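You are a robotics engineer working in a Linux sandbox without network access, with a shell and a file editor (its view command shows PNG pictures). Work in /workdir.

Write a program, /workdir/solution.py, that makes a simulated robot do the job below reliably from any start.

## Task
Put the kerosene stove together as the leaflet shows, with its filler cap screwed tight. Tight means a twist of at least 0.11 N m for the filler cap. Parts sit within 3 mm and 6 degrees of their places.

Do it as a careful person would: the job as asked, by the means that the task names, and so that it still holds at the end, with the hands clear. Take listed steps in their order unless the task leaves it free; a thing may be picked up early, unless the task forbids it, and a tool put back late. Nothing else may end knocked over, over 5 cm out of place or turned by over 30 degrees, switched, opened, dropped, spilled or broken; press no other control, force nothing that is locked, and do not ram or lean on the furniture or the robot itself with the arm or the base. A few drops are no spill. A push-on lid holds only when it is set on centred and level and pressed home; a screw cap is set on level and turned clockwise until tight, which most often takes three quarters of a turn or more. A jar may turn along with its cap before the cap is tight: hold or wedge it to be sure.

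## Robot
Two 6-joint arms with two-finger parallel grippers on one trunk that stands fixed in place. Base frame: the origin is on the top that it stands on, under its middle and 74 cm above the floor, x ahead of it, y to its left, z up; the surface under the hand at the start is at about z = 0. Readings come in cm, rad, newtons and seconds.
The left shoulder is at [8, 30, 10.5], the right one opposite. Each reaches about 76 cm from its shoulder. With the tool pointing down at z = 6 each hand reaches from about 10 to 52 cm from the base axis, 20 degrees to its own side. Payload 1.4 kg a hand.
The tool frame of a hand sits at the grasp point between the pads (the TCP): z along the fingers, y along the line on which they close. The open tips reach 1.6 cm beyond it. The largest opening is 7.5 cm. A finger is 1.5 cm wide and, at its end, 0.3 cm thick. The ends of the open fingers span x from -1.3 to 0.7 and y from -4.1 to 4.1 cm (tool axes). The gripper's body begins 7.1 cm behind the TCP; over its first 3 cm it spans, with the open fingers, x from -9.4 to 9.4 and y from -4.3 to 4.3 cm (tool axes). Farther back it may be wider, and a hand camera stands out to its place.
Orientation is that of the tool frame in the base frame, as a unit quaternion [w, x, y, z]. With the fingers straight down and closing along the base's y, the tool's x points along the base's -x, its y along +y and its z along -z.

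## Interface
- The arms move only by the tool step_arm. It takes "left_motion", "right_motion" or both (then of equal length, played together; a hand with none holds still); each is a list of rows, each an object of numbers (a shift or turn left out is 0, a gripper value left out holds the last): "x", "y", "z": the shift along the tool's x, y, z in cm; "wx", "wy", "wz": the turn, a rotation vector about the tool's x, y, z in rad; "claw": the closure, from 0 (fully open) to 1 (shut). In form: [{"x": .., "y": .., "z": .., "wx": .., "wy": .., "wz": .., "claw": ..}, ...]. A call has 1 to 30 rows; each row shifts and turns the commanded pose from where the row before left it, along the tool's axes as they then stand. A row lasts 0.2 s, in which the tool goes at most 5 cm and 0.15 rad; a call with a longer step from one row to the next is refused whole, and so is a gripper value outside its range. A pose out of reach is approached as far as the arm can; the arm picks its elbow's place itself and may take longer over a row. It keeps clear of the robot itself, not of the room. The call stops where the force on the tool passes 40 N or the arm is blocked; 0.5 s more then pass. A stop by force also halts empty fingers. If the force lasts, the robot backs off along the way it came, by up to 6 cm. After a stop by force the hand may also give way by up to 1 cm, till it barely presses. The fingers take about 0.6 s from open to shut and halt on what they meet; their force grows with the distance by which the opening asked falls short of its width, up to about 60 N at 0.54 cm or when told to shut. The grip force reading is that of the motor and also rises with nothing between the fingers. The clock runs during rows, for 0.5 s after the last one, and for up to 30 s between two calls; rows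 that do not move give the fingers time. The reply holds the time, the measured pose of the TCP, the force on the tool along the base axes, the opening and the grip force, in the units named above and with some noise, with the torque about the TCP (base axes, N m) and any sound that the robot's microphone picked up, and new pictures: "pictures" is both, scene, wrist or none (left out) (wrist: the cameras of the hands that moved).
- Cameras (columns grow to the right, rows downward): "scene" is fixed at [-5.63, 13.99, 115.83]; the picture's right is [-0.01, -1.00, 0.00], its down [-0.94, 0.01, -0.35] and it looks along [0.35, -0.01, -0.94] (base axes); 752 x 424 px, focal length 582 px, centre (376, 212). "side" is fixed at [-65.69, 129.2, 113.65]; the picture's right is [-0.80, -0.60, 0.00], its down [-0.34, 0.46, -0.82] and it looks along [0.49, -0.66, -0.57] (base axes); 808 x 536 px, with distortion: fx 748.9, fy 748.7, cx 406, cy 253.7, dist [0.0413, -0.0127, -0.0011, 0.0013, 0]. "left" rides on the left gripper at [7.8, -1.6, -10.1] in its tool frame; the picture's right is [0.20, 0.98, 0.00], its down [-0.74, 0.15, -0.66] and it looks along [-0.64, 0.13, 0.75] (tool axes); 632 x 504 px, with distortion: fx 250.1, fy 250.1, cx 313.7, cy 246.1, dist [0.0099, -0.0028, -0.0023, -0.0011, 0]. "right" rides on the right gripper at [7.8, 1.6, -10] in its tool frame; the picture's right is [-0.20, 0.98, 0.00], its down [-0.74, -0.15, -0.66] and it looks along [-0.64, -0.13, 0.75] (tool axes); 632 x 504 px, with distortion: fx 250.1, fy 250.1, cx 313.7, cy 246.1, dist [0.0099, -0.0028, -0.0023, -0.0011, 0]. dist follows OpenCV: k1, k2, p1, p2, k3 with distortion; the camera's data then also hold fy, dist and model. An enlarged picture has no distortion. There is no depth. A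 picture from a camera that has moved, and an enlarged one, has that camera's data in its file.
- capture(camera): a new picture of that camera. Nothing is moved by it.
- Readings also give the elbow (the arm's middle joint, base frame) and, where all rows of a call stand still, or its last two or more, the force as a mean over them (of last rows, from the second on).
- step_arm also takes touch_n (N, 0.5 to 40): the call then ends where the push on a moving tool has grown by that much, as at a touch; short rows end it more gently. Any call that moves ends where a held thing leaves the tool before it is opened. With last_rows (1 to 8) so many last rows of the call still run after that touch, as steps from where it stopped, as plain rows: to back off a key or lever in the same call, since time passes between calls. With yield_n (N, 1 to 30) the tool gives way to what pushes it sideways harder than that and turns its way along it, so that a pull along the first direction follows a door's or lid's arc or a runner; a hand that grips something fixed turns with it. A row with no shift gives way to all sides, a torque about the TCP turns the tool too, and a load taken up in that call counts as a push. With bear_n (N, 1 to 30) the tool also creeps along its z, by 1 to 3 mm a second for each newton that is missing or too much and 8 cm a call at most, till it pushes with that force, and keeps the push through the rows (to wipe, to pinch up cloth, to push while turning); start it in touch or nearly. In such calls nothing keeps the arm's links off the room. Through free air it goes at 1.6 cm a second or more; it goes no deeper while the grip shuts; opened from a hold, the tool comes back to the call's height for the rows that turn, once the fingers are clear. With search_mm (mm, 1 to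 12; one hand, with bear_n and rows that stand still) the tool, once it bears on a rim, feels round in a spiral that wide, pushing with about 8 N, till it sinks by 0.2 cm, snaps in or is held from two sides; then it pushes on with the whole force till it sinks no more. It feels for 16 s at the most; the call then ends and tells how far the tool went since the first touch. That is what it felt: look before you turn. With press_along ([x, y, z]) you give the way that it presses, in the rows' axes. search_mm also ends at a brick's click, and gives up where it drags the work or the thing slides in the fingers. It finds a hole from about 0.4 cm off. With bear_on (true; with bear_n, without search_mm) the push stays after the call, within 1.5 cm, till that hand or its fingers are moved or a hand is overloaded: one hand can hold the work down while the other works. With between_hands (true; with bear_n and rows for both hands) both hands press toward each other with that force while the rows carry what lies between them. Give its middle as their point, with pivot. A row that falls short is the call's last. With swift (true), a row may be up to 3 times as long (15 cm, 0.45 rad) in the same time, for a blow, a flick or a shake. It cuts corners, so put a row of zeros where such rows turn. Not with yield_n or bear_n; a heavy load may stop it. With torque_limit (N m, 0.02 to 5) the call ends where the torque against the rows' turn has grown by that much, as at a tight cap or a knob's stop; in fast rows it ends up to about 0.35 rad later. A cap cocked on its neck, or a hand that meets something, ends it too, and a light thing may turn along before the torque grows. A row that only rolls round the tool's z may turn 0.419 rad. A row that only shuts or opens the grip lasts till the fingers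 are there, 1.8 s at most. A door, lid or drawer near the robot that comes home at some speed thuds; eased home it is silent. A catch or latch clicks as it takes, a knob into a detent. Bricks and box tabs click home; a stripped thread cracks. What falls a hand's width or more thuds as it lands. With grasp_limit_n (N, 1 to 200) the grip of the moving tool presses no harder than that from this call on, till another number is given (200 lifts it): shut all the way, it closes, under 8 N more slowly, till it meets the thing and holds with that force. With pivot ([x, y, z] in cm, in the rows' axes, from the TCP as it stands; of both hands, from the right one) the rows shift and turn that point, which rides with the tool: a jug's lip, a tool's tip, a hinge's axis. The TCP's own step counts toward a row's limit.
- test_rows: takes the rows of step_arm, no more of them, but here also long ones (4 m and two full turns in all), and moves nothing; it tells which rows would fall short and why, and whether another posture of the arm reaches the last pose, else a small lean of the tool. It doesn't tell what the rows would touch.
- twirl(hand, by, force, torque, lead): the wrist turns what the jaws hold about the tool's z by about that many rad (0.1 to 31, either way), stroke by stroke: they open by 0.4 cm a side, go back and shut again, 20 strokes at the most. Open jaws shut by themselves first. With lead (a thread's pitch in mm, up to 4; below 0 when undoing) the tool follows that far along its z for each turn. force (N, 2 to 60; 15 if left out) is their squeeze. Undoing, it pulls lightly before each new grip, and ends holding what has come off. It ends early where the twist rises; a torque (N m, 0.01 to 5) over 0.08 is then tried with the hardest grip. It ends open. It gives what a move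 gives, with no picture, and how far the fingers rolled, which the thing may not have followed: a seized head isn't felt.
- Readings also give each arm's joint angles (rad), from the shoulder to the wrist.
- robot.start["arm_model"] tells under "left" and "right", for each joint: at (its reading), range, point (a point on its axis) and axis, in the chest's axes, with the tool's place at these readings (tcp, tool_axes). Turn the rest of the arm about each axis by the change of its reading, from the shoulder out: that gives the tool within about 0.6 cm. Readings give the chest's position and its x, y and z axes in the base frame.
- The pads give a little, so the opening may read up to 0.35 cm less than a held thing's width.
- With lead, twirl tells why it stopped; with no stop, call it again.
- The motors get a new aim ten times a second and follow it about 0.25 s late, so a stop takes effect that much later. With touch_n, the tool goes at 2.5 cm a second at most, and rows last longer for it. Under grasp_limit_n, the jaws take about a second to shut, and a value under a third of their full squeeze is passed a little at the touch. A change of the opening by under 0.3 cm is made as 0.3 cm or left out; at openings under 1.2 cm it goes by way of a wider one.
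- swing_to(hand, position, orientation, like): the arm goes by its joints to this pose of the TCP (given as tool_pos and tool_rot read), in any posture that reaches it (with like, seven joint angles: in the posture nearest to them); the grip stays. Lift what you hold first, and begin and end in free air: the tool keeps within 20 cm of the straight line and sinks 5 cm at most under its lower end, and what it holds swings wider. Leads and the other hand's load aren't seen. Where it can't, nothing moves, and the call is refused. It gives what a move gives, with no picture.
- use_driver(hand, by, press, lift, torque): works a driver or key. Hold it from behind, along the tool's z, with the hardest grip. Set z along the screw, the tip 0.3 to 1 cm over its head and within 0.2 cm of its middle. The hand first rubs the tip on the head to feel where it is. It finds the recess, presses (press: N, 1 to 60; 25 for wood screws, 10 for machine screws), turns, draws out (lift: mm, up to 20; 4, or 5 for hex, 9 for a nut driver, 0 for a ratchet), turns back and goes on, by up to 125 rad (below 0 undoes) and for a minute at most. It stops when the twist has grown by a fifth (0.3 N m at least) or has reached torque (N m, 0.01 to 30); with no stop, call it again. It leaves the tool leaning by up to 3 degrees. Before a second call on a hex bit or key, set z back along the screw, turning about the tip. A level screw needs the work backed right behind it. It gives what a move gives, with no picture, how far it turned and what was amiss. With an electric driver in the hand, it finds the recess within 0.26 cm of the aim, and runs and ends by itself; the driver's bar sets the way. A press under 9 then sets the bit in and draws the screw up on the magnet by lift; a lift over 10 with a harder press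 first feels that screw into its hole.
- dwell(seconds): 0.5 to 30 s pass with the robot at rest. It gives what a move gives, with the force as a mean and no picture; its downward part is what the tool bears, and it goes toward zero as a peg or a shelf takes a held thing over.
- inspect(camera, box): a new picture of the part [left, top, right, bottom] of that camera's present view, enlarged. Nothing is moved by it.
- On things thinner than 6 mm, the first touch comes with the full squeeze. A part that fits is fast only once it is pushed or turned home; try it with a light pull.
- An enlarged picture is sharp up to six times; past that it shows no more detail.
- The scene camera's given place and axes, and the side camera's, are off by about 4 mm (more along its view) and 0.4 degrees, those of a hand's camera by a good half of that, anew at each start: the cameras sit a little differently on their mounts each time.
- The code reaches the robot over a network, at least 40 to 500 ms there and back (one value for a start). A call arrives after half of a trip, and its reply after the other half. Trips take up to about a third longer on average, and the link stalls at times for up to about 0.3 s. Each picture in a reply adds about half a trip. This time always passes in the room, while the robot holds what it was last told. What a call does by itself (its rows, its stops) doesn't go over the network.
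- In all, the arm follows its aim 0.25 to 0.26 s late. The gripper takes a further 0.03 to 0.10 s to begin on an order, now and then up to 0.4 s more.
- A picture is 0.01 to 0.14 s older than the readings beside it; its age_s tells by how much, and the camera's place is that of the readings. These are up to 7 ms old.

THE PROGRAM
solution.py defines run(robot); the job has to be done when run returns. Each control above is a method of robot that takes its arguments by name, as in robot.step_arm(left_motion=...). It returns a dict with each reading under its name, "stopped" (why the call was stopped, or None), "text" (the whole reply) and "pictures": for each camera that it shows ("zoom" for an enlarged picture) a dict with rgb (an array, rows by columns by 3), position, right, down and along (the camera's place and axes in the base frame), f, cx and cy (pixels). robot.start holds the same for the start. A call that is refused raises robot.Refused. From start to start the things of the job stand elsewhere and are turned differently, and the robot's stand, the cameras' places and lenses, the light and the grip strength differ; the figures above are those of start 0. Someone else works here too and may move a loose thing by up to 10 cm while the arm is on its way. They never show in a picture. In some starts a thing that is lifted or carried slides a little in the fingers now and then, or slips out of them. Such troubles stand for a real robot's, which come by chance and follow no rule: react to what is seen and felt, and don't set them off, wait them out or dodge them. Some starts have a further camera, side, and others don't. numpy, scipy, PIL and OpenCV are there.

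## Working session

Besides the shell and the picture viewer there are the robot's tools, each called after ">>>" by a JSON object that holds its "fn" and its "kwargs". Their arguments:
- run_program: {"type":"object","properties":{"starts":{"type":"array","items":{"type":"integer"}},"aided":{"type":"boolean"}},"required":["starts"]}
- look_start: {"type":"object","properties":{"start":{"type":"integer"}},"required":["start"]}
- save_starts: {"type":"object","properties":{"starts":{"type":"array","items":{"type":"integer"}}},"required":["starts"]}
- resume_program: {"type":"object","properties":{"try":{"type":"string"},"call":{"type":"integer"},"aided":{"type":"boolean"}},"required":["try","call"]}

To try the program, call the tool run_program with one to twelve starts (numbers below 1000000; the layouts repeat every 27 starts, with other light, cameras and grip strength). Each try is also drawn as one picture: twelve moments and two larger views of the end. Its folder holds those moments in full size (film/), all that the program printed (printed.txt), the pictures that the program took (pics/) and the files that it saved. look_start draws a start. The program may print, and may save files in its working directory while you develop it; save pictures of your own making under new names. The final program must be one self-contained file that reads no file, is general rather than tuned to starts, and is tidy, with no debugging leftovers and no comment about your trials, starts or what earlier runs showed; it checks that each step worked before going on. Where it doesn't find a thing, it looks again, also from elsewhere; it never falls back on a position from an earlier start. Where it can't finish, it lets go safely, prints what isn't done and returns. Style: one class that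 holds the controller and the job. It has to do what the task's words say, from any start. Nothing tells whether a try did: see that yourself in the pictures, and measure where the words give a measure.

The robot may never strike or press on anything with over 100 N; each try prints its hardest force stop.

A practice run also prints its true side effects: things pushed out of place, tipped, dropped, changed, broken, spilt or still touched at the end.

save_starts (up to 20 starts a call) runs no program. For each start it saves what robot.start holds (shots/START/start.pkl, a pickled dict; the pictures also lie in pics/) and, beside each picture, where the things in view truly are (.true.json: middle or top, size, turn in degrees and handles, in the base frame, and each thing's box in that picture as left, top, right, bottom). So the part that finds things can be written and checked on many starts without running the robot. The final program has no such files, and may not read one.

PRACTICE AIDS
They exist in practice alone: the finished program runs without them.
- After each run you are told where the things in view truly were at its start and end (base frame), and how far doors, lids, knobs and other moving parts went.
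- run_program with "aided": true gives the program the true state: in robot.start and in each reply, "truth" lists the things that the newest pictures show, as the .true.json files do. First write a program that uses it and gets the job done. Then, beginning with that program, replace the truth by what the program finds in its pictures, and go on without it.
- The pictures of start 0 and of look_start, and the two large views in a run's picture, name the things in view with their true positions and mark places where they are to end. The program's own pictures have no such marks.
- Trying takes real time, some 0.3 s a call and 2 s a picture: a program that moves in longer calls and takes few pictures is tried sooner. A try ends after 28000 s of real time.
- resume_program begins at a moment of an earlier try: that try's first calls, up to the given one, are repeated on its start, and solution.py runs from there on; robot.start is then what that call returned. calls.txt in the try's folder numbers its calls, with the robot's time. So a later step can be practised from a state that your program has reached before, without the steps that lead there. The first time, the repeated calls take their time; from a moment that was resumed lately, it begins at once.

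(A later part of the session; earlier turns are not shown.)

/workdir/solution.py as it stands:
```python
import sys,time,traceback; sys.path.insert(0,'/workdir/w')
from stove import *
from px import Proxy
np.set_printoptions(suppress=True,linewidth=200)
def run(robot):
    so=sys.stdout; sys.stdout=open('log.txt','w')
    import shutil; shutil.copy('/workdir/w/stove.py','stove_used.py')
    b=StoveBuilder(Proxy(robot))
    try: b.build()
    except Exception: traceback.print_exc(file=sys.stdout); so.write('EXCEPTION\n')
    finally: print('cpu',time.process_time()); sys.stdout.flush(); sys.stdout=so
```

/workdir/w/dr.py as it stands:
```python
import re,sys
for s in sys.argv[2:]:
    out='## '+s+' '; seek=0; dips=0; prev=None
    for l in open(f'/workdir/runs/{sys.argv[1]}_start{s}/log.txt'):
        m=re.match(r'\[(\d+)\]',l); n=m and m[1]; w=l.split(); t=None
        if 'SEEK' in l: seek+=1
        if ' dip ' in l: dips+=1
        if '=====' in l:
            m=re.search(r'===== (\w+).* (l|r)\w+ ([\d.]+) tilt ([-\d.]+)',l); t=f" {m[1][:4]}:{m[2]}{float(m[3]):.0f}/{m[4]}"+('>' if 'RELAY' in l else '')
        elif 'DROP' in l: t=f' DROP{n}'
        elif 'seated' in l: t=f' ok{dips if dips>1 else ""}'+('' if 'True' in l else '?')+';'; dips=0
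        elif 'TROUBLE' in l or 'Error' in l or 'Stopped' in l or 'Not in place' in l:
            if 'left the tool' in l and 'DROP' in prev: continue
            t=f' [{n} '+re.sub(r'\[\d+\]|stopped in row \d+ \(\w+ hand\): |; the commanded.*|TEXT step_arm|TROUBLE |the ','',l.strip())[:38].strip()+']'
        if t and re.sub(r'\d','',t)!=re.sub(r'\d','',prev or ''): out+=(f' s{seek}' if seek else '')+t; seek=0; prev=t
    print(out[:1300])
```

>>> {"fn": "run_program", "kwargs": {"starts": [100,112,113,114,115,116,117,118,119,120,127,131]}}

```text
start 100: the program ran to its end; ended at 776 s after 489 calls; force stops 0; side effects: none; picture: runs/030_start100/film.png
truly, at the start (base frame, cm): stove tank middle [33.1, 3.9, 5.2], turned -46.0 degrees; wick tube middle [14.6, -3.0, 4.0], turned -127.0 degrees; wick tube middle [12.5, -5.9, 4.0], turned -127.0 degrees; wick tube middle [10.4, -8.8, 4.0], turned -127.0 degrees; wick tube middle [8.2, -11.7, 4.0], turned -127.0 degrees; wick tube middle [18.2, -5.6, 4.0], turned -127.0 degrees; wick tube middle [16.0, -8.5, 4.0], turned -127.0 degrees; wick tube middle [13.9, -11.4, 4.0], turned -127.0 degrees; wick tube middle [11.8, -14.3, 4.0], turned -127.0 degrees; draught drum middle [24.9, -21.8, 3.9], turned 53.0 degrees; wide burner sleeve middle [-1.4, -15.6, 4.9], turned 139.0 degrees; narrow burner sleeve middle [16.1, 25.4, 5.7], turned 88.0 degrees; flame spreader middle [2.9, 13.3, 1.5], turned 107.0 degrees; stove leg middle [43.9, 33.4, 8.3], turned -134.0 degrees; stove leg middle [41.1, 30.5, 8.3], turned -135.0 degrees; stove leg middle [38.2, 27.7, 8.3], turned -135.0 degrees
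truly, at the end (base frame, cm): stove tank middle [33.1, 3.9, 5.2], turned -46.0 degrees; wick tube middle [37.0, 2.2, 9.4], turned -74.0 degrees; wick tube middle [37.0, 5.4, 9.4], turned -12.0 degrees; wick tube middle [29.1, 5.6, 9.4], turned -59.0 degrees; wick tube middle [31.4, 7.9, 9.4], turned -92.0 degrees; wick tube middle [34.7, 7.8, 9.4], turned -89.0 degrees; wick tube middle [29.0, 2.3, 9.4], turned -75.0 degrees; wick tube middle [31.4, -0.1, 9.4], turned -125.0 degrees; wick tube middle [34.6, -0.1, 9.4], turned -76.0 degrees; draught drum middle [33.0, 3.8, 12.7], turned 83.0 degrees; wide burner sleeve middle [33.1, 3.9, 13.7], turned -149.0 degrees; narrow burner sleeve middle [33.1, 3.9, 14.5], turned 58.0 degrees; flame spreader middle [33.1, 3.9, 20.8], turned 33.0 degrees; stove leg middle [23.5, 6.6, 13.7], turned 179.0 degrees; stove leg middle [40.2, 10.8, 13.7], turned -165.0 degrees; stove leg middle [35.6, -5.8, 13.7], turned -162.0 degrees

start 112: the program ran to its end; ended at 1072 s after 617 calls; force stops 0; side effects: none; picture: runs/030_start112/film.png
truly, at the start (base frame, cm): stove tank middle [36.8, 14.5, 5.2], turned -91.0 degrees; wick tube middle [18.6, -10.3, 4.0], turned -80.0 degrees; wick tube middle [19.2, -13.8, 4.0], turned -80.0 degrees; wick tube middle [19.9, -17.4, 4.0], turned -80.0 degrees; wick tube middle [20.5, -20.9, 4.0], turned -80.0 degrees; wick tube middle [22.9, -9.5, 4.0], turned -80.0 degrees; wick tube middle [23.5, -13.1, 4.0], turned -80.0 degrees; wick tube middle [24.2, -16.6, 4.0], turned -80.0 degrees; wick tube middle [24.8, -20.1, 4.0], turned -80.0 degrees; draught drum middle [44.6, -10.9, 3.9], turned -90.0 degrees; wide burner sleeve middle [41.0, -31.8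, 4.9], turned 52.0 degrees; narrow burner sleeve middle [30.8, -2.4, 5.7], turned -92.0 degrees; flame spreader middle [15.8, 13.4, 1.5], turned 95.0 degrees; stove leg middle [18.8, 41.2, 8.3], turned -96.0 degrees; stove leg middle [18.4, 37.2, 8.3], turned -96.0 degrees; stove leg middle [18.0, 33.2, 8.3], turned -96.0 degrees
truly, at the end (base frame, cm): stove tank middle [36.8, 14.5, 5.2], turned -91.0 degrees; wick tube middle [40.8, 12.8, 9.4], turned -48.0 degrees; wick tube middle [38.4, 10.6, 9.4], turned -62.0 degrees; wick tube middle [35.2, 18.5, 9.4], turned -17.0 degrees; wick tube middle [32.8, 16.3, 9.4], turned -35.0 degrees; wick tube middle [40.8, 16.0, 9.4], turned 0.0 degrees; wick tube middle [32.8, 12.9, 9.4], turned -60.0 degrees; wick tube middle [38.5, 18.5, 9.4], turned -32.0 degrees; wick tube middle [35.0, 10.6, 9.4], turned -44.0 degrees; draught drum middle [36.8, 14.4, 12.7], turned -47.0 degrees; wide burner sleeve middle [36.8, 14.5, 13.7], turned 110.0 degrees; narrow burner sleeve middle [36.8, 14.5, 14.5], turned -77.0 degrees; flame spreader middle [36.8, 14.4, 20.8], turned 169.0 degrees; stove leg middle [46.8, 14.3, 13.7], turned 117.0 degrees; stove leg middle [31.6, 5.9, 13.7], turned -148.0 degrees; stove leg middle [32.0, 23.3, 13.7], turned -147.0 degrees

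start 113: the program ran to its end; ended at 1300 s after 650 calls; force stops 0; side effects: none; picture: runs/030_start113/film.png
truly, at the start (base frame, cm): stove tank middle [33.2, -25.5, 5.2], turned 178.0 degrees; wick tube middle [22.2, -50.7, 4.0], turned -104.0 degrees; wick tube middle [21.3, -54.2, 4.0], turned -104.0 degrees; wick tube middle [20.4, -57.7, 4.0], turned -104.0 degrees; wick tube middle [19.6, -61.2, 4.0], turned -104.0 degrees; wick tube middle [26.4, -51.7, 4.0], turned -104.0 degrees; wick tube middle [25.6, -55.2, 4.0], turned -104.0 degrees; wick tube middle [24.7, -58.7, 4.0], turned -104.0 degrees; wick tube middle [23.8, -62.2, 4.0], turned -104.0 degrees; draught drum middle [45.2, -52.9, 3.9], turned -82.0 degrees; wide burner sleeve middle [35.1, -75.7, 4.9], turned -98.0 degrees; narrow burner sleeve middle [50.6, -27.8, 5.7], turned 88.0 degrees; flame spreader middle [11.5, -16.7, 1.5], turned -84.0 degrees; stove leg middle [23.4, 2.6, 8.3], turned -85.0 degrees; stove leg middle [23.7, -1.4, 8.3], turned -85.0 degrees; stove leg middle [24.0, -5.3, 8.3], turned -85.0 degrees
truly, at the end (base frame, cm): stove tank middle [26.1, -29.1, 5.2], turned 177.0 degrees; wick tube middle [24.2, -33.0, 9.4], turned -3.0 degrees; wick tube middle [22.1, -27.3, 9.4], turned -18.0 degrees; wick tube middle [24.6, -25.1, 9.4], turned -1.0 degrees; wick tube middle [30.0, -27.7, 9.4], turned -2.0 degrees; wick tube middle [22.0, -30.6, 9.4], turned -47.0 degrees; wick tube middle [27.5, -33.1, 9.4], turned -46.0 degrees; wick tube middle [27.9, -25.3, 9.4], turned -19.0 degrees; wick tube middle [29.9, -30.9, 9.4], turned -35.0 degrees; draught drum middle [26.1, -29.0, 12.7], turned -70.0 degrees; wide burner sleeve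 middle [26.2, -29.1, 13.7], turned -43.0 degrees; narrow burner sleeve middle [26.1, -29.1, 14.5], turned 56.0 degrees; flame spreader middle [26.2, -29.1, 20.8], turned -117.0 degrees; stove leg middle [17.6, -23.7, 13.7], turned -107.0 degrees; stove leg middle [34.9, -24.5, 13.7], turned 177.0 degrees; stove leg middle [25.6, -39.1, 13.7], turned -168.0 degrees

start 114: the program ran to its end; ended at 996 s after 603 calls; force stops 0; side effects: none; picture: runs/030_start114/film.png
truly, at the start (base frame, cm): stove tank middle [41.8, -4.0, 5.2], turned 2.0 degrees; wick tube middle [22.5, -37.3, 4.0], turned -88.0 degrees; wick tube middle [22.6, -40.9, 4.0], turned -88.0 degrees; wick tube middle [22.8, -44.5, 4.0], turned -88.0 degrees; wick tube middle [22.9, -48.1, 4.0], turned -88.0 degrees; wick tube middle [26.9, -37.1, 4.0], turned -88.0 degrees; wick tube middle [27.0, -40.7, 4.0], turned -88.0 degrees; wick tube middle [27.2, -44.3, 4.0], turned -88.0 degrees; wick tube middle [27.3, -47.9, 4.0], turned -88.0 degrees; draught drum middle [45.0, -26.3, 3.9], turned -87.0 degrees; wide burner sleeve middle [56.0, -45.9, 4.9], turned -90.0 degrees; narrow burner sleeve middle [17.0, -12.9, 5.7], turned -157.0 degrees; flame spreader middle [27.9, -25.9, 1.5], turned -22.0 degrees; stove leg middle [24.5, 18.9, 8.3], turned -90.0 degrees; stove leg middle [24.5, 14.9, 8.3], turned -90.0 degrees; stove leg middle [24.5, 10.9, 8.3], turned -90.0 degrees
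truly, at the end (base frame, cm): stove tank middle [41.8, -4.0, 5.2], turned 2.0 degrees; wick tube middle [40.3, -8.0, 9.4], turned -91.0 degrees; wick tube middle [37.7, -2.4, 9.4], turned 31.0 degrees; wick tube middle [43.3, 0.1, 9.4], turned 47.0 degrees; wick tube middle [45.7, -2.2, 9.4], turned 14.0 degrees; wick tube middle [40.0, -0.1, 9.4], turned -76.0 degrees; wick tube middle [45.8, -5.5, 9.4], turned -93.0 degrees; wick tube middle [37.8, -5.8, 9.4], turned -30.0 degrees; wick tube middle [43.5, -7.9, 9.4], turned 17.0 degrees; draught drum middle [41.9, -3.9, 12.7], turned -52.0 degrees; wide burner sleeve middle [41.9, -3.9, 13.7], turned -46.0 degrees; narrow burner sleeve middle [41.9, -4.0, 14.5], turned 144.0 degrees; flame spreader middle [41.9, -3.9, 20.8], turned -33.0 degrees; stove leg middle [41.5, 6.0, 13.7], turned -91.0 degrees; stove leg middle [33.3, -9.2, 13.7], turned -104.0 degrees; stove leg middle [50.6, -8.7, 13.7], turned -116.0 degrees

start 115: the program ran to its end; ended at 822 s after 529 calls; force stops 0; side effects: none; picture: runs/030_start115/film.png
truly, at the start (base frame, cm): stove tank middle [36.4, -22.8, 5.2], turned -89.0 degrees; wick tube middle [21.4, -52.9, 4.0], turned -88.0 degrees; wick tube middle [21.5, -56.5, 4.0], turned -88.0 degrees; wick tube middle [21.6, -60.1, 4.0], turned -88.0 degrees; wick tube middle [21.7, -63.7, 4.0], turned -88.0 degrees; wick tube middle [25.8, -52.8, 4.0], turned -88.0 degrees; wick tube middle [25.9, -56.4, 4.0], turned -88.0 degrees; wick tube middle [26.0, -60.0, 4.0], turned -88.0 degrees; wick tube middle [26.1, -63.6, 4.0], turned -88.0 degrees; draught drum middle [40.4, -54.1, 3.9], turned 17.0 degrees; wide burner sleeve middle [41.7, -73.9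, 4.9], turned -79.0 degrees; narrow burner sleeve middle [16.4, -30.4, 5.7], turned 40.0 degrees; flame spreader middle [4.5, -47.7, 1.5], turned -95.0 degrees; stove leg middle [20.6, 6.5, 8.3], turned -99.0 degrees; stove leg middle [19.9, 2.5, 8.3], turned -99.0 degrees; stove leg middle [19.3, -1.4, 8.3], turned -99.0 degrees
truly, at the end (base frame, cm): stove tank middle [36.3, -22.8, 5.2], turned -89.0 degrees; wick tube middle [37.9, -18.9, 9.4], turned 33.0 degrees; wick tube middle [40.3, -24.3, 9.4], turned -29.0 degrees; wick tube middle [40.2, -21.1, 9.4], turned 2.0 degrees; wick tube middle [32.3, -21.2, 9.4], turned -14.0 degrees; wick tube middle [34.6, -18.8, 9.4], turned -27.0 degrees; wick tube middle [38.0, -26.7, 9.4], turned -63.0 degrees; wick tube middle [32.4, -24.5, 9.4], turned -13.0 degrees; wick tube middle [34.8, -26.8, 9.4], turned -30.0 degrees; draught drum middle [36.4, -22.8, 12.7], turned 70.0 degrees; wide burner sleeve middle [36.4, -22.8, 13.7], turned -17.0 degrees; narrow burner sleeve middle [36.3, -22.8, 14.5], turned 25.0 degrees; flame spreader middle [36.4, -22.8, 20.8], turned -33.0 degrees; stove leg middle [31.1, -14.3, 13.7], turned -166.0 degrees; stove leg middle [31.6, -31.6, 13.7], turned -163.0 degrees; stove leg middle [46.3, -22.6, 13.7], turned -101.0 degrees

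start 116: the program ran to its end; ended at 1002 s after 598 calls; force stops 0; side effects: none; picture: runs/030_start116/film.png
truly, at the start (base frame, cm): stove tank middle [34.0, 20.4, 5.2], turned -94.0 degrees; wick tube middle [10.1, -1.1, 4.0], turned -80.0 degrees; wick tube middle [10.7, -4.6, 4.0], turned -80.0 degrees; wick tube middle [11.4, -8.2, 4.0], turned -80.0 degrees; wick tube middle [12.0, -11.7, 4.0], turned -80.0 degrees; wick tube middle [14.4, -0.3, 4.0], turned -80.0 degrees; wick tube middle [15.0, -3.9, 4.0], turned -80.0 degrees; wick tube middle [15.7, -7.4, 4.0], turned -80.0 degrees; wick tube middle [16.3, -10.9, 4.0], turned -80.0 degrees; draught drum middle [35.2, -7.9, 3.9], turned -70.0 degrees; wide burner sleeve middle [38.3, -29.1, 4.9], turned 139.0 degrees; narrow burner sleeve middle [9.4, 12.1, 5.7], turned -81.0 degrees; flame spreader middle [15.2, 21.3, 1.5], turned -87.0 degrees; stove leg middle [16.8, 45.8, 8.3], turned -74.0 degrees; stove leg middle [18.0, 42.0, 8.3], turned -74.0 degrees; stove leg middle [19.1, 38.2, 8.3], turned -74.0 degrees
truly, at the end (base frame, cm): stove tank middle [34.0, 20.4, 5.2], turned -94.0 degrees; wick tube middle [32.7, 24.4, 9.4], turned -3.0 degrees; wick tube middle [29.9, 19.1, 9.4], turned -51.0 degrees; wick tube middle [38.0, 21.8, 9.4], turned -1.0 degrees; wick tube middle [35.3, 16.4, 9.4], turned -52.0 degrees; wick tube middle [35.9, 24.2, 9.4], turned -37.0 degrees; wick tube middle [32.0, 16.6, 9.4], turned -4.0 degrees; wick tube middle [37.8, 18.5, 9.4], turned -19.0 degrees; wick tube middle [30.1, 22.3, 9.4], turned -19.0 degrees; draught drum middle [34.0, 20.4, 12.7], turned -44.0 degrees; wide burner sleeve middle [34.0, 20.4, 13.7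], turned -138.0 degrees; narrow burner sleeve middle [34.0, 20.3, 14.5], turned -62.0 degrees; flame spreader middle [33.9, 20.4, 20.8], turned -150.0 degrees; stove leg middle [44.0, 19.7, 13.7], turned -176.0 degrees; stove leg middle [28.4, 12.1, 13.7], turned -105.0 degrees; stove leg middle [29.6, 29.4, 13.7], turned -131.0 degrees

start 117: the program ran to its end; ended at 977 s after 495 calls; force stops 0; side effects: none; picture: runs/030_start117/film.png
truly, at the start (base frame, cm): stove tank middle [39.7, 31.8, 5.2], turned 91.0 degrees; wick tube middle [19.6, 11.8, 4.0], turned -93.0 degrees; wick tube middle [19.4, 8.2, 4.0], turned -93.0 degrees; wick tube middle [19.3, 4.6, 4.0], turned -93.0 degrees; wick tube middle [19.1, 1.0, 4.0], turned -93.0 degrees; wick tube middle [24.0, 11.6, 4.0], turned -93.0 degrees; wick tube middle [23.8, 8.0, 4.0], turned -93.0 degrees; wick tube middle [23.7, 4.4, 4.0], turned -93.0 degrees; wick tube middle [23.5, 0.8, 4.0], turned -93.0 degrees; draught drum middle [44.6, 7.9, 3.9], turned -88.0 degrees; wide burner sleeve middle [27.3, -14.4, 4.9], turned -147.0 degrees; narrow burner sleeve middle [51.7, -7.2, 5.7], turned -69.0 degrees; flame spreader middle [19.1, 37.0, 1.5], turned -25.0 degrees; stove leg middle [2.5, 52.7, 8.3], turned -54.0 degrees; stove leg middle [4.8, 49.4, 8.3], turned -54.0 degrees; stove leg middle [7.1, 46.2, 8.3], turned -54.0 degrees
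truly, at the end (base frame, cm): stove tank middle [39.8, 31.8, 5.2], turned 91.0 degrees; wick tube middle [41.4, 27.9, 9.4], turned -62.0 degrees; wick tube middle [38.1, 27.8, 9.4], turned -28.0 degrees; wick tube middle [43.7, 30.1, 9.4], turned -32.0 degrees; wick tube middle [35.7, 33.4, 9.4], turned -48.0 degrees; wick tube middle [41.3, 35.7, 9.4], turned 33.0 degrees; wick tube middle [38.0, 35.7, 9.4], turned -28.0 degrees; wick tube middle [43.7, 33.4, 9.4], turned 2.0 degrees; wick tube middle [35.8, 30.0, 9.4], turned -12.0 degrees; draught drum middle [39.8, 31.8, 12.7], turned -56.0 degrees; wide burner sleeve middle [39.8, 31.8, 13.7], turned -85.0 degrees; narrow burner sleeve middle [39.9, 31.8, 14.5], turned -24.0 degrees; flame spreader middle [39.9, 31.7, 20.8], turned -113.0 degrees; stove leg middle [44.6, 40.5, 13.7], turned -148.0 degrees; stove leg middle [44.9, 23.2, 13.7], turned -179.0 degrees; stove leg middle [29.7, 31.6, 13.7], turned -164.0 degrees

start 118: the program ran to its end; ended at 865 s after 542 calls; force stops 0; side effects: none; picture: runs/030_start118/film.png
truly, at the start (base frame, cm): stove tank middle [34.1, -14.0, 5.2], turned -88.0 degrees; wick tube middle [17.2, -38.8, 4.0], turned -126.0 degrees; wick tube middle [15.1, -41.7, 4.0], turned -126.0 degrees; wick tube middle [13.0, -44.6, 4.0], turned -126.0 degrees; wick tube middle [10.9, -47.5, 4.0], turned -126.0 degrees; wick tube middle [20.8, -41.4, 4.0], turned -126.0 degrees; wick tube middle [18.7, -44.3, 4.0], turned -126.0 degrees; wick tube middle [16.5, -47.2, 4.0], turned -126.0 degrees; wick tube middle [14.4, -50.1, 4.0], turned -126.0 degrees; draught drum middle [38.5, -43.0, 3.9], turned 152.0 degrees; wide burner sleeve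 middle [34.5, -65.6, 4.9], turned -11.0 degrees; narrow burner sleeve middle [53.0, -24.4, 5.7], turned -123.0 degrees; flame spreader middle [18.5, -61.6, 1.5], turned -152.0 degrees; stove leg middle [22.8, 19.2, 8.3], turned -94.0 degrees; stove leg middle [22.5, 15.2, 8.3], turned -94.0 degrees; stove leg middle [22.3, 11.2, 8.3], turned -94.0 degrees
truly, at the end (base frame, cm): stove tank middle [34.1, -14.0, 5.2], turned -88.0 degrees; wick tube middle [32.5, -18.0, 9.4], turned -27.0 degrees; wick tube middle [35.8, -17.8, 9.4], turned 18.0 degrees; wick tube middle [30.1, -12.4, 9.4], turned 20.0 degrees; wick tube middle [35.6, -10.0, 9.4], turned 48.0 degrees; wick tube middle [32.3, -10.1, 9.4], turned -47.0 degrees; wick tube middle [38.1, -15.5, 9.4], turned -43.0 degrees; wick tube middle [38.0, -12.3, 9.4], turned 18.0 degrees; draught drum middle [34.1, -14.0, 12.7], turned -162.0 degrees; wide burner sleeve middle [34.1, -13.9, 13.7], turned 68.0 degrees; narrow burner sleeve middle [34.1, -13.9, 14.5], turned -104.0 degrees; flame spreader middle [34.1, -13.9, 20.8], turned -62.0 degrees; stove leg middle [44.1, -13.7, 13.7], turned -118.0 degrees; stove leg middle [29.3, -22.7, 13.7], turned -149.0 degrees; stove leg middle [28.8, -5.4, 13.7], turned -120.0 degrees; drip ring middle [34.1, -14.0, 20.7], turned -88.0 degrees

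start 119: the program ran to its end; ended at 629 s after 320 calls; force stops 0; side effects: none; picture: runs/030_start119/film.png
truly, at the start (base frame, cm): stove tank middle [35.1, 14.6, 5.2], turned -86.0 degrees; wick tube middle [14.9, -10.9, 4.0], turned -98.0 degrees; wick tube middle [14.4, -14.5, 4.0], turned -98.0 degrees; wick tube middle [13.8, -18.0, 4.0], turned -98.0 degrees; wick tube middle [13.3, -21.6, 4.0], turned -98.0 degrees; wick tube middle [19.2, -11.6, 4.0], turned -98.0 degrees; wick tube middle [18.7, -15.1, 4.0], turned -98.0 degrees; wick tube middle [18.2, -18.7, 4.0], turned -98.0 degrees; wick tube middle [17.7, -22.3, 4.0], turned -98.0 degrees; draught drum middle [45.9, -9.7, 3.9], turned -88.0 degrees; wide burner sleeve middle [34.2, -32.3, 4.9], turned -6.0 degrees; narrow burner sleeve middle [29.3, -4.1, 5.7], turned 169.0 degrees; flame spreader middle [10.6, -0.5, 1.5], turned 93.0 degrees; stove leg middle [20.7, 47.9, 8.3], turned -100.0 degrees; stove leg middle [20.0, 44.0, 8.3], turned -100.0 degrees; stove leg middle [19.3, 40.0, 8.3], turned -100.0 degrees
truly, at the end (base frame, cm): stove tank middle [35.1, 14.6, 5.2], turned -86.0 degrees; wick tube middle [14.9, -10.9, 4.0], turned -98.0 degrees; wick tube middle [14.4, -14.5, 4.0], turned -98.0 degrees; wick tube middle [13.8, -18.0, 4.0], turned -98.0 degrees; wick tube middle [13.3, -21.6, 4.0], turned -98.0 degrees; wick tube middle [19.2, -11.6, 4.0], turned -98.0 degrees; wick tube middle [18.7, -15.1, 4.0], turned -98.0 degrees; wick tube middle [18.2, -18.7, 4.0], turned -98.0 degrees; wick tube middle [17.7, -22.3, 4.0], turned -98.0 degrees; draught drum middle [47.6, -6.7, 3.9], turned -80.0 degrees; wide burner sleeve middle [65.0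, -26.3, 4.9], turned -119.0 degrees; narrow burner sleeve middle [29.3, -4.1, 5.7], turned 169.0 degrees; flame spreader middle [10.6, -0.5, 1.5], turned 93.0 degrees; stove leg middle [20.7, 47.9, 8.3], turned -100.0 degrees; stove leg middle [20.0, 44.0, 8.3], turned -100.0 degrees; stove leg middle [19.3, 40.0, 8.3], turned -100.0 degrees

start 120: the program ran to its end; ended at 1036 s after 513 calls; force stops 0; side effects: none; picture: runs/030_start120/film.png
truly, at the start (base frame, cm): stove tank middle [35.0, 25.0, 5.2], turned -90.0 degrees; wick tube middle [16.9, -1.9, 4.0], turned -79.0 degrees; wick tube middle [17.6, -5.5, 4.0], turned -79.0 degrees; wick tube middle [18.2, -9.0, 4.0], turned -79.0 degrees; wick tube middle [18.9, -12.5, 4.0], turned -79.0 degrees; wick tube middle [21.2, -1.1, 4.0], turned -79.0 degrees; wick tube middle [21.9, -4.7, 4.0], turned -79.0 degrees; wick tube middle [22.5, -8.2, 4.0], turned -79.0 degrees; wick tube middle [23.2, -11.7, 4.0], turned -79.0 degrees; draught drum middle [39.2, 0.4, 3.9], turned -102.0 degrees; wide burner sleeve middle [47.6, -19.7, 4.9], turned 127.0 degrees; narrow burner sleeve middle [16.0, 25.3, 5.7], turned 121.0 degrees; flame spreader middle [53.5, 18.9, 1.5], turned -67.0 degrees; stove leg middle [24.4, 50.4, 8.3], turned -93.0 degrees; stove leg middle [24.2, 46.4, 8.3], turned -93.0 degrees; stove leg middle [24.0, 42.4, 8.3], turned -93.0 degrees
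truly, at the end (base frame, cm): stove tank middle [35.0, 25.0, 5.2], turned -90.0 degrees; wick tube middle [36.6, 28.9, 9.4], turned 47.0 degrees; wick tube middle [38.9, 26.6, 9.4], turned 32.0 degrees; wick tube middle [33.3, 29.0, 9.4], turned -1.0 degrees; wick tube middle [31.1, 26.6, 9.4], turned -20.0 degrees; wick tube middle [36.7, 21.1, 9.4], turned -63.0 degrees; wick tube middle [38.9, 23.4, 9.4], turned -33.0 degrees; wick tube middle [31.0, 23.4, 9.4], turned 0.0 degrees; wick tube middle [33.3, 21.0, 9.4], turned -17.0 degrees; draught drum middle [35.1, 25.0, 12.7], turned -72.0 degrees; wide burner sleeve middle [35.0, 25.0, 13.7], turned -169.0 degrees; narrow burner sleeve middle [35.1, 24.9, 14.5], turned 121.0 degrees; flame spreader middle [35.1, 25.0, 20.8], turned -128.0 degrees; stove leg middle [45.0, 25.0, 13.7], turned -132.0 degrees; stove leg middle [30.0, 16.3, 13.7], turned -179.0 degrees; stove leg middle [30.0, 33.7, 13.7], turned -120.0 degrees

start 127: the program ran to its end; ended at 1069 s after 505 calls; force stops 0; side effects: none; picture: runs/030_start127/film.png
truly, at the start (base frame, cm): stove tank middle [33.1, 3.9, 5.2], turned -46.0 degrees; wick tube middle [14.6, -3.0, 4.0], turned -127.0 degrees; wick tube middle [12.5, -5.9, 4.0], turned -127.0 degrees; wick tube middle [10.4, -8.8, 4.0], turned -127.0 degrees; wick tube middle [8.2, -11.7, 4.0], turned -127.0 degrees; wick tube middle [18.2, -5.6, 4.0], turned -127.0 degrees; wick tube middle [16.0, -8.5, 4.0], turned -127.0 degrees; wick tube middle [13.9, -11.4, 4.0], turned -127.0 degrees; wick tube middle [11.8, -14.3, 4.0], turned -127.0 degrees; draught drum middle [24.9, -21.8, 3.9], turned 53.0 degrees; wide burner sleeve middle [-1.4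, -15.6, 4.9], turned 139.0 degrees; narrow burner sleeve middle [16.1, 25.4, 5.7], turned 88.0 degrees; flame spreader middle [2.9, 13.3, 1.5], turned 107.0 degrees; stove leg middle [43.9, 33.4, 8.3], turned -134.0 degrees; stove leg middle [41.1, 30.5, 8.3], turned -135.0 degrees; stove leg middle [38.2, 27.7, 8.3], turned -135.0 degrees
truly, at the end (base frame, cm): stove tank middle [33.1, 3.9, 5.2], turned -46.0 degrees; wick tube middle [34.7, 7.8, 9.4], turned -90.0 degrees; wick tube middle [37.1, 5.5, 9.4], turned -11.0 degrees; wick tube middle [29.1, 5.6, 9.4], turned -74.0 degrees; wick tube middle [34.7, 0.0, 9.4], turned -75.0 degrees; wick tube middle [31.4, 7.9, 9.4], turned -122.0 degrees; wick tube middle [31.3, 0.0, 9.4], turned -106.0 degrees; wick tube middle [29.0, 2.3, 9.4], turned -107.0 degrees; wick tube middle [37.0, 2.2, 9.4], turned -76.0 degrees; draught drum middle [33.1, 3.8, 12.7], turned 82.0 degrees; wide burner sleeve middle [33.1, 3.9, 13.7], turned -148.0 degrees; narrow burner sleeve middle [33.1, 4.0, 14.5], turned 56.0 degrees; flame spreader middle [33.1, 4.0, 20.8], turned 30.0 degrees; stove leg middle [23.5, 6.6, 13.7], turned -179.0 degrees; stove leg middle [40.3, 10.9, 13.7], turned -163.0 degrees; stove leg middle [35.5, -5.8, 13.7], turned -147.0 degrees

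start 131: the program ran to its end; ended at 741 s after 475 calls; force stops 0; side effects: none; picture: runs/030_start131/film.png
truly, at the start (base frame, cm): stove tank middle [43.3, 16.7, 5.2], turned -138.0 degrees; wick tube middle [22.4, 2.6, 4.0], turned -140.0 degrees; wick tube middle [19.6, 0.3, 4.0], turned -140.0 degrees; wick tube middle [16.8, -2.0, 4.0], turned -140.0 degrees; wick tube middle [14.1, -4.3, 4.0], turned -140.0 degrees; wick tube middle [25.2, -0.8, 4.0], turned -140.0 degrees; wick tube middle [22.4, -3.1, 4.0], turned -140.0 degrees; wick tube middle [19.7, -5.4, 4.0], turned -140.0 degrees; wick tube middle [16.9, -7.7, 4.0], turned -140.0 degrees; draught drum middle [34.5, -8.4, 3.9], turned -132.0 degrees; wide burner sleeve middle [21.5, -23.4, 4.9], turned 71.0 degrees; narrow burner sleeve middle [59.1, 2.4, 5.7], turned -118.0 degrees; flame spreader middle [18.3, 11.7, 1.5], turned 58.0 degrees; stove leg middle [43.5, 46.3, 8.3], turned -138.0 degrees; stove leg middle [40.5, 43.6, 8.3], turned -138.0 degrees; stove leg middle [37.5, 41.0, 8.3], turned -138.0 degrees
truly, at the end (base frame, cm): stove tank middle [43.3, 16.8, 5.2], turned -138.0 degrees; wick tube middle [39.2, 15.4, 9.4], turned -108.0 degrees; wick tube middle [47.3, 18.2, 9.4], turned -77.0 degrees; wick tube middle [47.1, 14.9, 9.4], turned -92.0 degrees; wick tube middle [41.4, 12.8, 9.4], turned -77.0 degrees; wick tube middle [45.1, 20.6, 9.4], turned -94.0 degrees; wick tube middle [44.7, 12.8, 9.4], turned -156.0 degrees; wick tube middle [39.3, 18.6, 9.4], turned -94.0 degrees; wick tube middle [41.9, 20.8, 9.4], turned -91.0 degrees; draught drum middle [43.4, 16.8, 12.7], turned -105.0 degrees; wide burner sleeve middle [43.3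, 16.8, 13.7], turned 129.0 degrees; narrow burner sleeve middle [43.4, 16.8, 14.5], turned -136.0 degrees; flame spreader middle [43.4, 16.8, 20.8], turned 115.0 degrees; stove leg middle [50.0, 9.4, 13.7], turned 179.0 degrees; stove leg middle [33.5, 14.7, 13.7], turned 179.0 degrees; stove leg middle [46.4, 26.3, 13.7], turned -149.0 degrees
```

```bash
cd /workdir/w; cp final_v1.py ../solution.py; python3 dr.py 030 100 112 113 114 115 116 117 118 119 120 127 131 | cut -c1-900; for s in 100 112 113 114 115 116 117 118 119 120 127 131; do tail -n 3 ../runs/030_start$s/log.txt | grep -v "^\[" | tr '\n' ' '; echo; done
```

```text
## 100  cap:l5/0.15 ok; wick:l3/0.35 ok; wick:l3/0.5 ok; wick:l3/0.5 ok; wick:l3/0.35 ok; wick:l3/0.35 ok; wick:l3/0.5 ok; wick:l3/0.65 ok; wick:l3/0.65 ok; drum:l3/0.65 ok2; wide:l3/0.65 ok2; narr:r4/0.85 ok; spre:r3/0.65 ok; leg:l4/0.65 ok; leg:l3/0.65 ok; leg:l2/0.65 ok; plat:l4/0.65 ok; supp:l4/0.75 ok2; supp:l3/0.65 ok2; supp:l5/0.65 ok2;
## 112  cap:l4/0 ok; wick:l3/0.5 ok; wick:l3/0.5 ok; wick:l3/0.35 ok; wick:l3/0.5 ok; wick:l3/0.65 ok; wick:l3/0.65 ok; wick:l3/0.5 ok; wick:l3/0.85 ok; drum:l3/0.5 ok2; wide:r4/0.85 ok3; narr:l3/0.85 ok; spre:l2/0.5 ok; leg:l3/0.65 ok; leg:l3/0.5 ok2; leg:l4/0.35 [385 leg slid through fingers] s2 leg:r5/1.55 [407 leg is not where it was] leg:r6/1.05 [425 leg is not where it was] leg:r6/1.55 [442 leg is not where it was] s3 leg:l4/0.42 ok; plat:l4/0.5 ok; supp:l3/0.65 ok2; supp:l3/0.65 ok2; [565 there is no way to take support to it] s5 supp:l5/0.5 ok3;
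## 113  cap:r5/0 [44 tank is not where it was] cap:r9/0> ok; cap:r4/0 ok; wick:r2/0.35 ok; wick:r2/0.35 ok; wick:r2/0.2 ok; wick:r2/0.35 ok; wick:r2/0.2 ok; wick:r2/0.2 ok; wick:r2/0.2 ok; wick:r2/0.2 ok; drum:r2/0.5 ok2; wide:r3/0.65 ok2; narr:r3/0.85 ok; spre:r9/0.05> ok; spre:r3/0.5 ok; leg:r3/0.5 ok; leg:r2/0.65 ok; leg:l4/0.85 ok5; plat:r4/0.5 ok; supp:r3/0.65 ok2; supp:r5/0.75 ok2; [531 there is no way to take support to it] s2 supp:l39/0.85> ok; supp:l31/1.35 ok2; [611 support does not sit in its place] supp:l32/1.35 ok2;
## 114  cap:r6/0.3 ok; wick:r3/0.5 ok; wick:r3/0.5 ok; wick:r3/0.5 ok; wick:r3/0.5 ok; wick:r3/0.35 ok3; wick:r3/0.35 ok; wick:r3/0.5 ok; wick:r3/0.5 ok; drum:r3/0.65 ok2; wide:r3/0.85 ok2; narr:r3/0.85 ok; spre:r3/0.65 ok; leg:l3/0.65 ok; leg:l3/0.65 ok; leg:r4/0.65 [434 a place is out of right arm's reach] leg:r7/1.0 ok5; plat:r5/0.65 ok; supp:l4/0.65 ok2; supp:r5/0.95 ok2; supp:l12/0.2> ok; supp:r6/0.75 ok3;
## 115  cap:r4/0.15 ok2; wick:r2/0.35 ok; wick:r2/0.5 ok; wick:r2/0.35 ok; wick:r3/0.35 ok; wick:r2/0.35 ok; wick:r2/0.65 ok; wick:r3/0.35 ok; wick:r3/0.35 ok; drum:r2/0.5 ok2; wide:r3/0.85 ok2; narr:r9/0.2> ok; narr:r2/0.65 ok; spre:r2/0.5 ok; leg:r3/0.85 ok; leg:r3/0.5 ok; leg:r2/0.65 ok; plat:r12/0.35> ok; plat:r4/0.65 ok; supp:r5/0.65 ok2; supp:r6/0.95 ok2; supp:r6/0.5 ok2;
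## 116  s2 cap:l4/0 ok; wick:l2/0.5 ok; wick:l2/0.2 ok; wick:l3/0.35 ok; wick:l2/0.35 ok; wick:l2/0.2 ok; wick:l3/0.35 ok; wick:l2/0.2 ok; wick:l3/0.65 ok; drum:l2/0.5 ok2; wide:r9/0.2> ok; wide:l3/0.65 ok2; narr:l3/0.65 ok; spre:l3/0.35 ok; leg:l4/0.58 ok; leg:l3/0.5 ok; leg:l3/0.5 ok7; plat:l4/0.5 ok; supp:l3/0.65 ok2; supp:l3/0.65 ok2; supp:l5/0.65 ok5;
## 117  cap:l6/0.45 ok; wick:l2/0.5 ok; wick:l2/0.35 ok; wick:l3/0.5 ok; wick:l3/0.35 ok; wick:l2/0.35 ok; wick:l2/0.35 ok; wick:l2/0.5 ok; wick:l2/0.5 ok; drum:l2/0.5 ok2; wide:l3/0.65 ok2; narr:l3/0.85 ok; spre:l3/0.5 ok; leg:l3/0.5 ok; leg:l3/0.65 ok; leg:l3/0.5 ok; plat:l4/0.5 ok2; supp:l3/0.85 ok2; supp:l5/0.65 ok2; supp:l5/0.65 ok2;
## 118  cap:r5/0.15 ok; wick:r2/0.35 ok; wick:r2/0.35 ok; wick:r3/0.35 ok; wick:r3/0.35 ok; wick:r2/0.35 ok; wick:r2/0.2 ok; wick:r2/0.2 ok; wick:r2/0.35 ok; drum:r2/0.5 ok2; wide:r3/0.65 ok2; narr:r3/0.85 ok; spre:r2/0.65 ok; leg:r3/0.85 ok; leg:r4/0.85 ok; leg:r3/0.65 ok; plat:l5/0.65 ok4; supp:r4/0.65 [433 held thing left tool] supp:l6/0.75 ok2; supp:r10/0.75 ok2; supp:r13/0.85> ok; supp:r5/0.65 ok2;
## 119  s26 [107 there is no way to take cap to its pl] s28 [None Stopped, as cap could not be put in pl] [None Not in place: cap, wick tube, wick tub]
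## 120  cap:l4/0.15 ok; wick:l2/0.35 ok; wick:l2/0.35 ok; wick:l3/0.35 ok; wick:l3/0.35 ok; wick:l3/0.35 ok; wick:l3/0.5 ok; wick:l3/0.5 ok; wick:l3/0.65 ok; drum:l2/0.5 ok2; wide:l4/0.85 ok2; narr:l6/0.65 ok; spre:l3/0.5 ok; leg:l3/0.5 ok; leg:l2/0.5 ok; leg:l4/0.5 ok; plat:l4/0.5 ok; supp:l5/0.65 ok2; supp:l4/0.85 ok2; supp:l3/0.65 ok2;
## 127  cap:l5/0.15 ok; wick:l3/0.5 ok; wick:l3/0.35 ok; wick:l3/0.5 ok; wick:l3/0.35 ok; wick:l3/0.35 ok; wick:l3/0.5 ok; wick:l3/0.65 ok; wick:l3/0.5 ok; drum:l3/0.65 ok2; wide:l3/0.65 ok2; narr:r4/0.85 ok; spre:r3/0.65 ok; leg:l4/0.65 ok; leg:l3/0.65 ok; leg:l2/0.65 ok; plat:l4/0.65 ok; supp:l4/0.75 ok4; supp:l3/0.65 ok2; supp:l5/0.65 ok2;
## 131  cap:l5/0 ok; wick:l3/0.5 ok; wick:l3/0.5 ok; wick:l3/0.5 ok; wick:l3/0.5 ok; wick:l3/0.5 ok; wick:l3/0.35 ok; wick:l3/0.35 ok; wick:l3/0.65 ok; drum:l3/0.65 ok2; wide:l3/0.85 ok2; narr:l3/0.85 ok; spre:l3/0.5 ok; leg:l3/0.65 ok; leg:l3/0.65 ok; leg:l2/0.65 ok; plat:l5/0.85 ok; supp:l3/0.85 ok2; supp:l4/0.65 ok2; supp:l6/0.75 ok2;
The stove is put together. cpu 40.562133973 
The stove is put together. cpu 58.404115463 
The stove is put together. cpu 137.033048033 
The stove is put together. cpu 41.479383425 
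The stove is put together. cpu 41.491658638 
The stove is put together. cpu 46.50244607 
The stove is put together. cpu 35.317790579 
The stove is put together. cpu 42.928087751 
Stopped, as the cap could not be put in place. Not in place: cap, wick tube, wick tube, wick tube, wick tube, wick tube, wick tube, wick tube, wick tube, drum, wide sleeve, narrow sleeve, spreader, leg, leg, leg, plate, support, support, support cpu 63.287105557 
The stove is put together. cpu 37.231157233 
The stove is put together. cpu 43.061755012 
The stove is put together. cpu 39.710418613 
```

View /workdir/runs/030_start119/film.png

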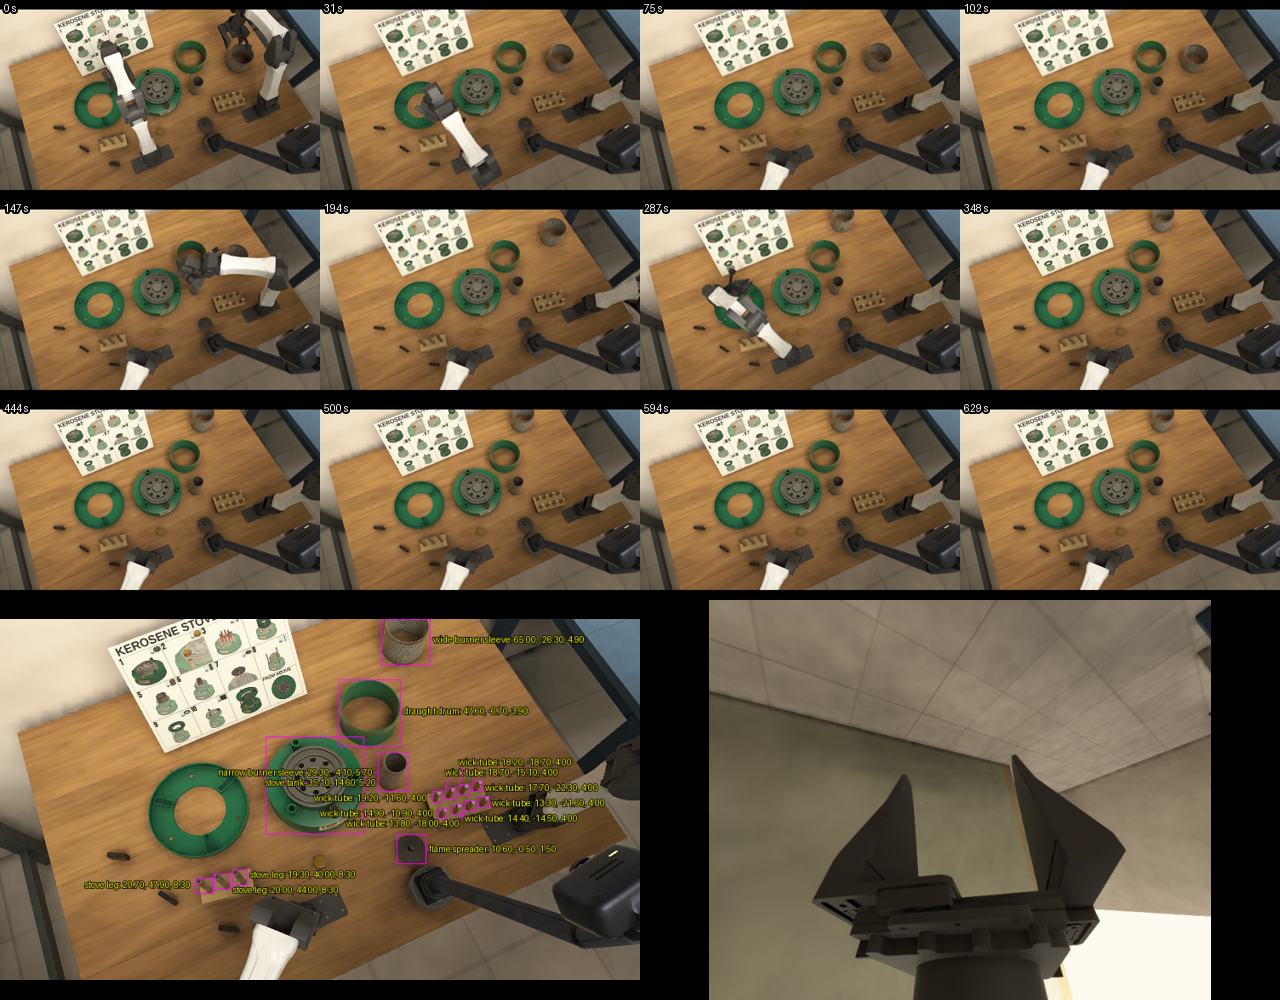

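```bash
cd /workdir/w; head -n 130 ../runs/030_start119/log.txt | cut -c1-210
```

```text
[14]   choose leaflet 0.32
[14]   choose tank 0.0
[14]   find tank False
[14]   choose plate 0.91
[14]   find plate [ 0.   -0.   -1.67 42.21 43.78  0.  ]
[14]   choose drum 0.18
[14]   find drum False
[14]   choose wide sleeve 0.14
[14]   find wide sleeve False
[14]   choose narrow sleeve 0.0
[14]   find narrow sleeve False
[14]   choose spreader 0.28
[14]   find spreader False
[14]   choose cap 0.35
[14]   find cap False
[14]   choose wick rack 0.16
[14]   find wick rack False
[14]   choose leg rack 0.77
[14]   find leg rack [ 0.    0.    1.4  20.75 43.85 -0.  ]
[14]   choose support 0.75
[14]   find support [-0.   -0.    1.08 38.41 65.44  0.  ]
[14]   choose support 0.71
[14]   find support [ 0.    0.    0.6  23.97 57.52  0.  ]
[14]   choose support 0.65
[14]   find support [-0.   -0.    1.05 11.49 46.87  0.  ]
[16] fingers 0.89 3.01 [-0.04 -0.01  0.01 -1.43  0.93  2.58]
[16]   see plate True share 0.75 shown 0.98 sur 7 rank 0 [ 0.17  0.39 -0.74  0.77  0.59 14.4 ]
[16]   see support True share 0.65 shown 0.82 sur 0 rank 0 [ 0.    0.01 -0.02  0.38  0.03  0.23]
[18] fingers 0.81 1.98 [-0.03 -0.02 -0.02  0.34 -0.13 -0.35]
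[18]   see plate True share 0.72 shown 0.83 sur 3 rank 0 [-0.1   0.11 -0.   -2.35 -2.35 -0.5 ]
[18]   see support True share 0.92 shown 1.00 sur 4 rank 0 [ 0.04 -0.04  0.04 -0.21  0.11  1.46]
[20] fingers 0.46 2.15 [ 0.01 -0.01 -0.02  0.22  0.15 -0.03]
[20]   see plate True share 0.79 shown 0.86 sur 9 rank 0 [-0.2  -0.09  0.02  1.55 -6.04 -6.07]
[20] errors [ 0.17  0.86  0.14  3.8  -1.95 -7.54 -0.21  0.19 -0.14 -0.29 -0.26 -0.17  0.22  0.16  0.04  0.11  0.07  0.11 -0.05  1.03  0.51] [-0.06 -0.14  0.   16.6  -1.27  0.51] [ 0.01 -0.03 -0.02 -0.21  0.79 -
[31]   check plate 0.91 1.0 0.11
[31]   check leg rack 0.78 0.93 1.54
[31]   check support 0.77 1.0 0.13
[31]   check support 0.7 1.0 1.5
[31]   check support 0.64 1.0 0.12
[31]   choose tank 0.03
[31]   find tank False
[31]   choose drum 0.2
[31]   find drum False
[31]   choose wide sleeve 0.06
[31]   find wide sleeve False
[31]   choose narrow sleeve 0.22
[31]   find narrow sleeve False
[31]   choose spreader 0.33
[31]   find spreader False
[31]   choose cap 0.55
[31]   find cap [ 0.    0.    0.   64.   31.24  0.  ]
[31]   choose wick rack 0.13
[31]   find wick rack False
[33] SEEK tank [ 12. -15.   0.] [  4.59 -14.17  18.82]
[33]   choose tank 0.19
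[36] SEEK tank [ 12. -39.   0.] [ -3.87 -14.93  22.09]
[36]   choose tank 0.04
[39]   see cap False share 0.49 shown 1.00 sur 13 rank 0 [-0.05 -0.21 -0.02  5.66 -0.59  6.76]
[39] SEEK tank [51. 18.  0.] [-4.37 17.12 21.68]
[39]   choose tank 0.04
[41] SEEK tank [ 3. 45.  0.] [-4.86  7.11 21.12]
[41]   choose tank 0.08
[44] SEEK tank [ 30. -30.   0.] [ 4.7  -1.39 22.36]
[44]   choose tank 0.17
[47] SEEK tank [30. 12.  0.] [17.26 22.4  17.43]
[47]   choose tank 0.0
[50] SEEK tank [  3. -18.   0.] [-6.34 -0.82 25.22]
[50]   choose tank 0.3
[53] SEEK tank [ 6. 66.  0.] [-7.29  4.07 25.36]
[53]   choose tank 0.05
[56] SEEK tank [  3. -42.   0.] [ -1.11 -12.84  22.27]
[56]   choose tank 0.19
[58] SEEK tank [33. -9.  0.] [ 1.54 -2.85 26.85]
[58]   choose tank 0.7
[62] SEEK drum [ 12. -24.   0.] [ -0.75 -11.09  21.33]
[62]   choose drum 0.33
[68] SEEK drum [57. 18.  0.] [-4.33 26.21 31.26]
[68]   choose drum 0.2
[71] SEEK drum [  9. -42.   0.] [ -2.45 -13.74  17.01]
[71]   choose drum 0.17
[74] SEEK drum [ 3. 45.  0.] [-3.55 -1.86 21.04]
[74]   choose drum 0.04
[77]   see tank True share 0.83 shown 0.36 sur 7 rank 0 [-0.21 -0.15  0.14 -3.65 -7.41 -4.72]
[77] SEEK drum [24. -9.  0.] [ 0.76 -2.42 25.79]
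[77]   choose drum 0.84
[80] SEEK wide sleeve [ 12. -24.   0.] [ 8.24 -3.58 17.54]
[80]   choose wide sleeve 0.17
[82] SEEK wide sleeve [ 42. -15.   0.] [  5.62 -11.86  19.64]
[82]   choose wide sleeve 0.11
[85] SEEK wide sleeve [54. 15.  0.] [-5.43 26.15 33.25]
[85]   choose wide sleeve 0.19
[88] SEEK wide sleeve [  9. -42.   0.] [ -2.51 -11.66  20.52]
[88]   choose wide sleeve 0.14
[90] SEEK wide sleeve [ 57. -21.   0.] [  4.39 -10.03  18.16]
[90]   choose wide sleeve 0.83
[94] SEEK narrow sleeve [ 12. -24.   0.] [ 6.36 -9.9  20.15]
[94]   choose narrow sleeve 0.27
[96]   see wide sleeve True share 0.82 shown 0.91 sur 3 rank 0 [-0.06  0.05 -0.02 -2.88 -1.14 -0.62]
[96] SEEK narrow sleeve [ 48. -24.   0.] [  0.57 -12.34  18.38]
[96]   choose narrow sleeve 0.25
[100]   see cap False share 0.35 shown 1.00 sur 16 rank 0 [-0.1  -0.15 -0.07  1.91 -5.48  6.27]
[100] SEEK narrow sleeve [54. 15.  0.] [-5.35 24.21 21.93]
[100]   choose narrow sleeve 0.22
[103]   see tank True share 0.81 shown 0.27 sur 2 rank 0 [-0.02  0.06 -0.01 -1.37  1.26  1.24]
[103] SEEK narrow sleeve [30. -9.  0.] [-9.69  4.07 23.45]
[103]   choose narrow sleeve 0.91
[105] SEEK spreader [15. -9.  0.] [10.49 -5.62 22.4 ]
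[105]   choose spreader 0.91
[107] SEEK wick rack [ 18. -12.   0.] [10.01 -4.43 22.5 ]
[107]   choose wick rack 0.74
[107] TROUBLE there is no way to take the cap to its place
[121]   check tank 0.0 0.0 0.0
[121]   check plate 0.91 1.0 0.1
[121]   check drum 0.0 0.0 0.0
[121]   check wide sleeve 0.0 0.0 0.0
[121]   check narrow sleeve 0.0 0.0 0.0
[121]   check spreader 0.0 0.0 0.0
[121]   see cap False share 0.48 shown 1.00 sur 0 rank 0 [ 0.    0.   -0.    0.02  0.08 -0.03]
[121]   check wick rack 0.0 0.0 0.0
[121]   check leg rack 0.76 0.93 1.72
[121]   check support 0.74 1.0 0.07
[121]   check support 0.71 1.0 1.58
[121]   check support 0.61 1.0 0.11
[121]   choose cap 0.28
[121]   find cap False
[123] SEEK cap [64.   31.24  0.  ] [-20.03  18.9   16.12]
[123]   choose cap 0.41
[125] SEEK cap [64.   31.24  0.  ] [-23.76   2.54  13.34]
[125]    cand [67.5 30.9  0.7] [0. 0. 1.] 0.46
[125]    cand [47.7 57.9  0.7] [0. 0. 1.] 0.54
```

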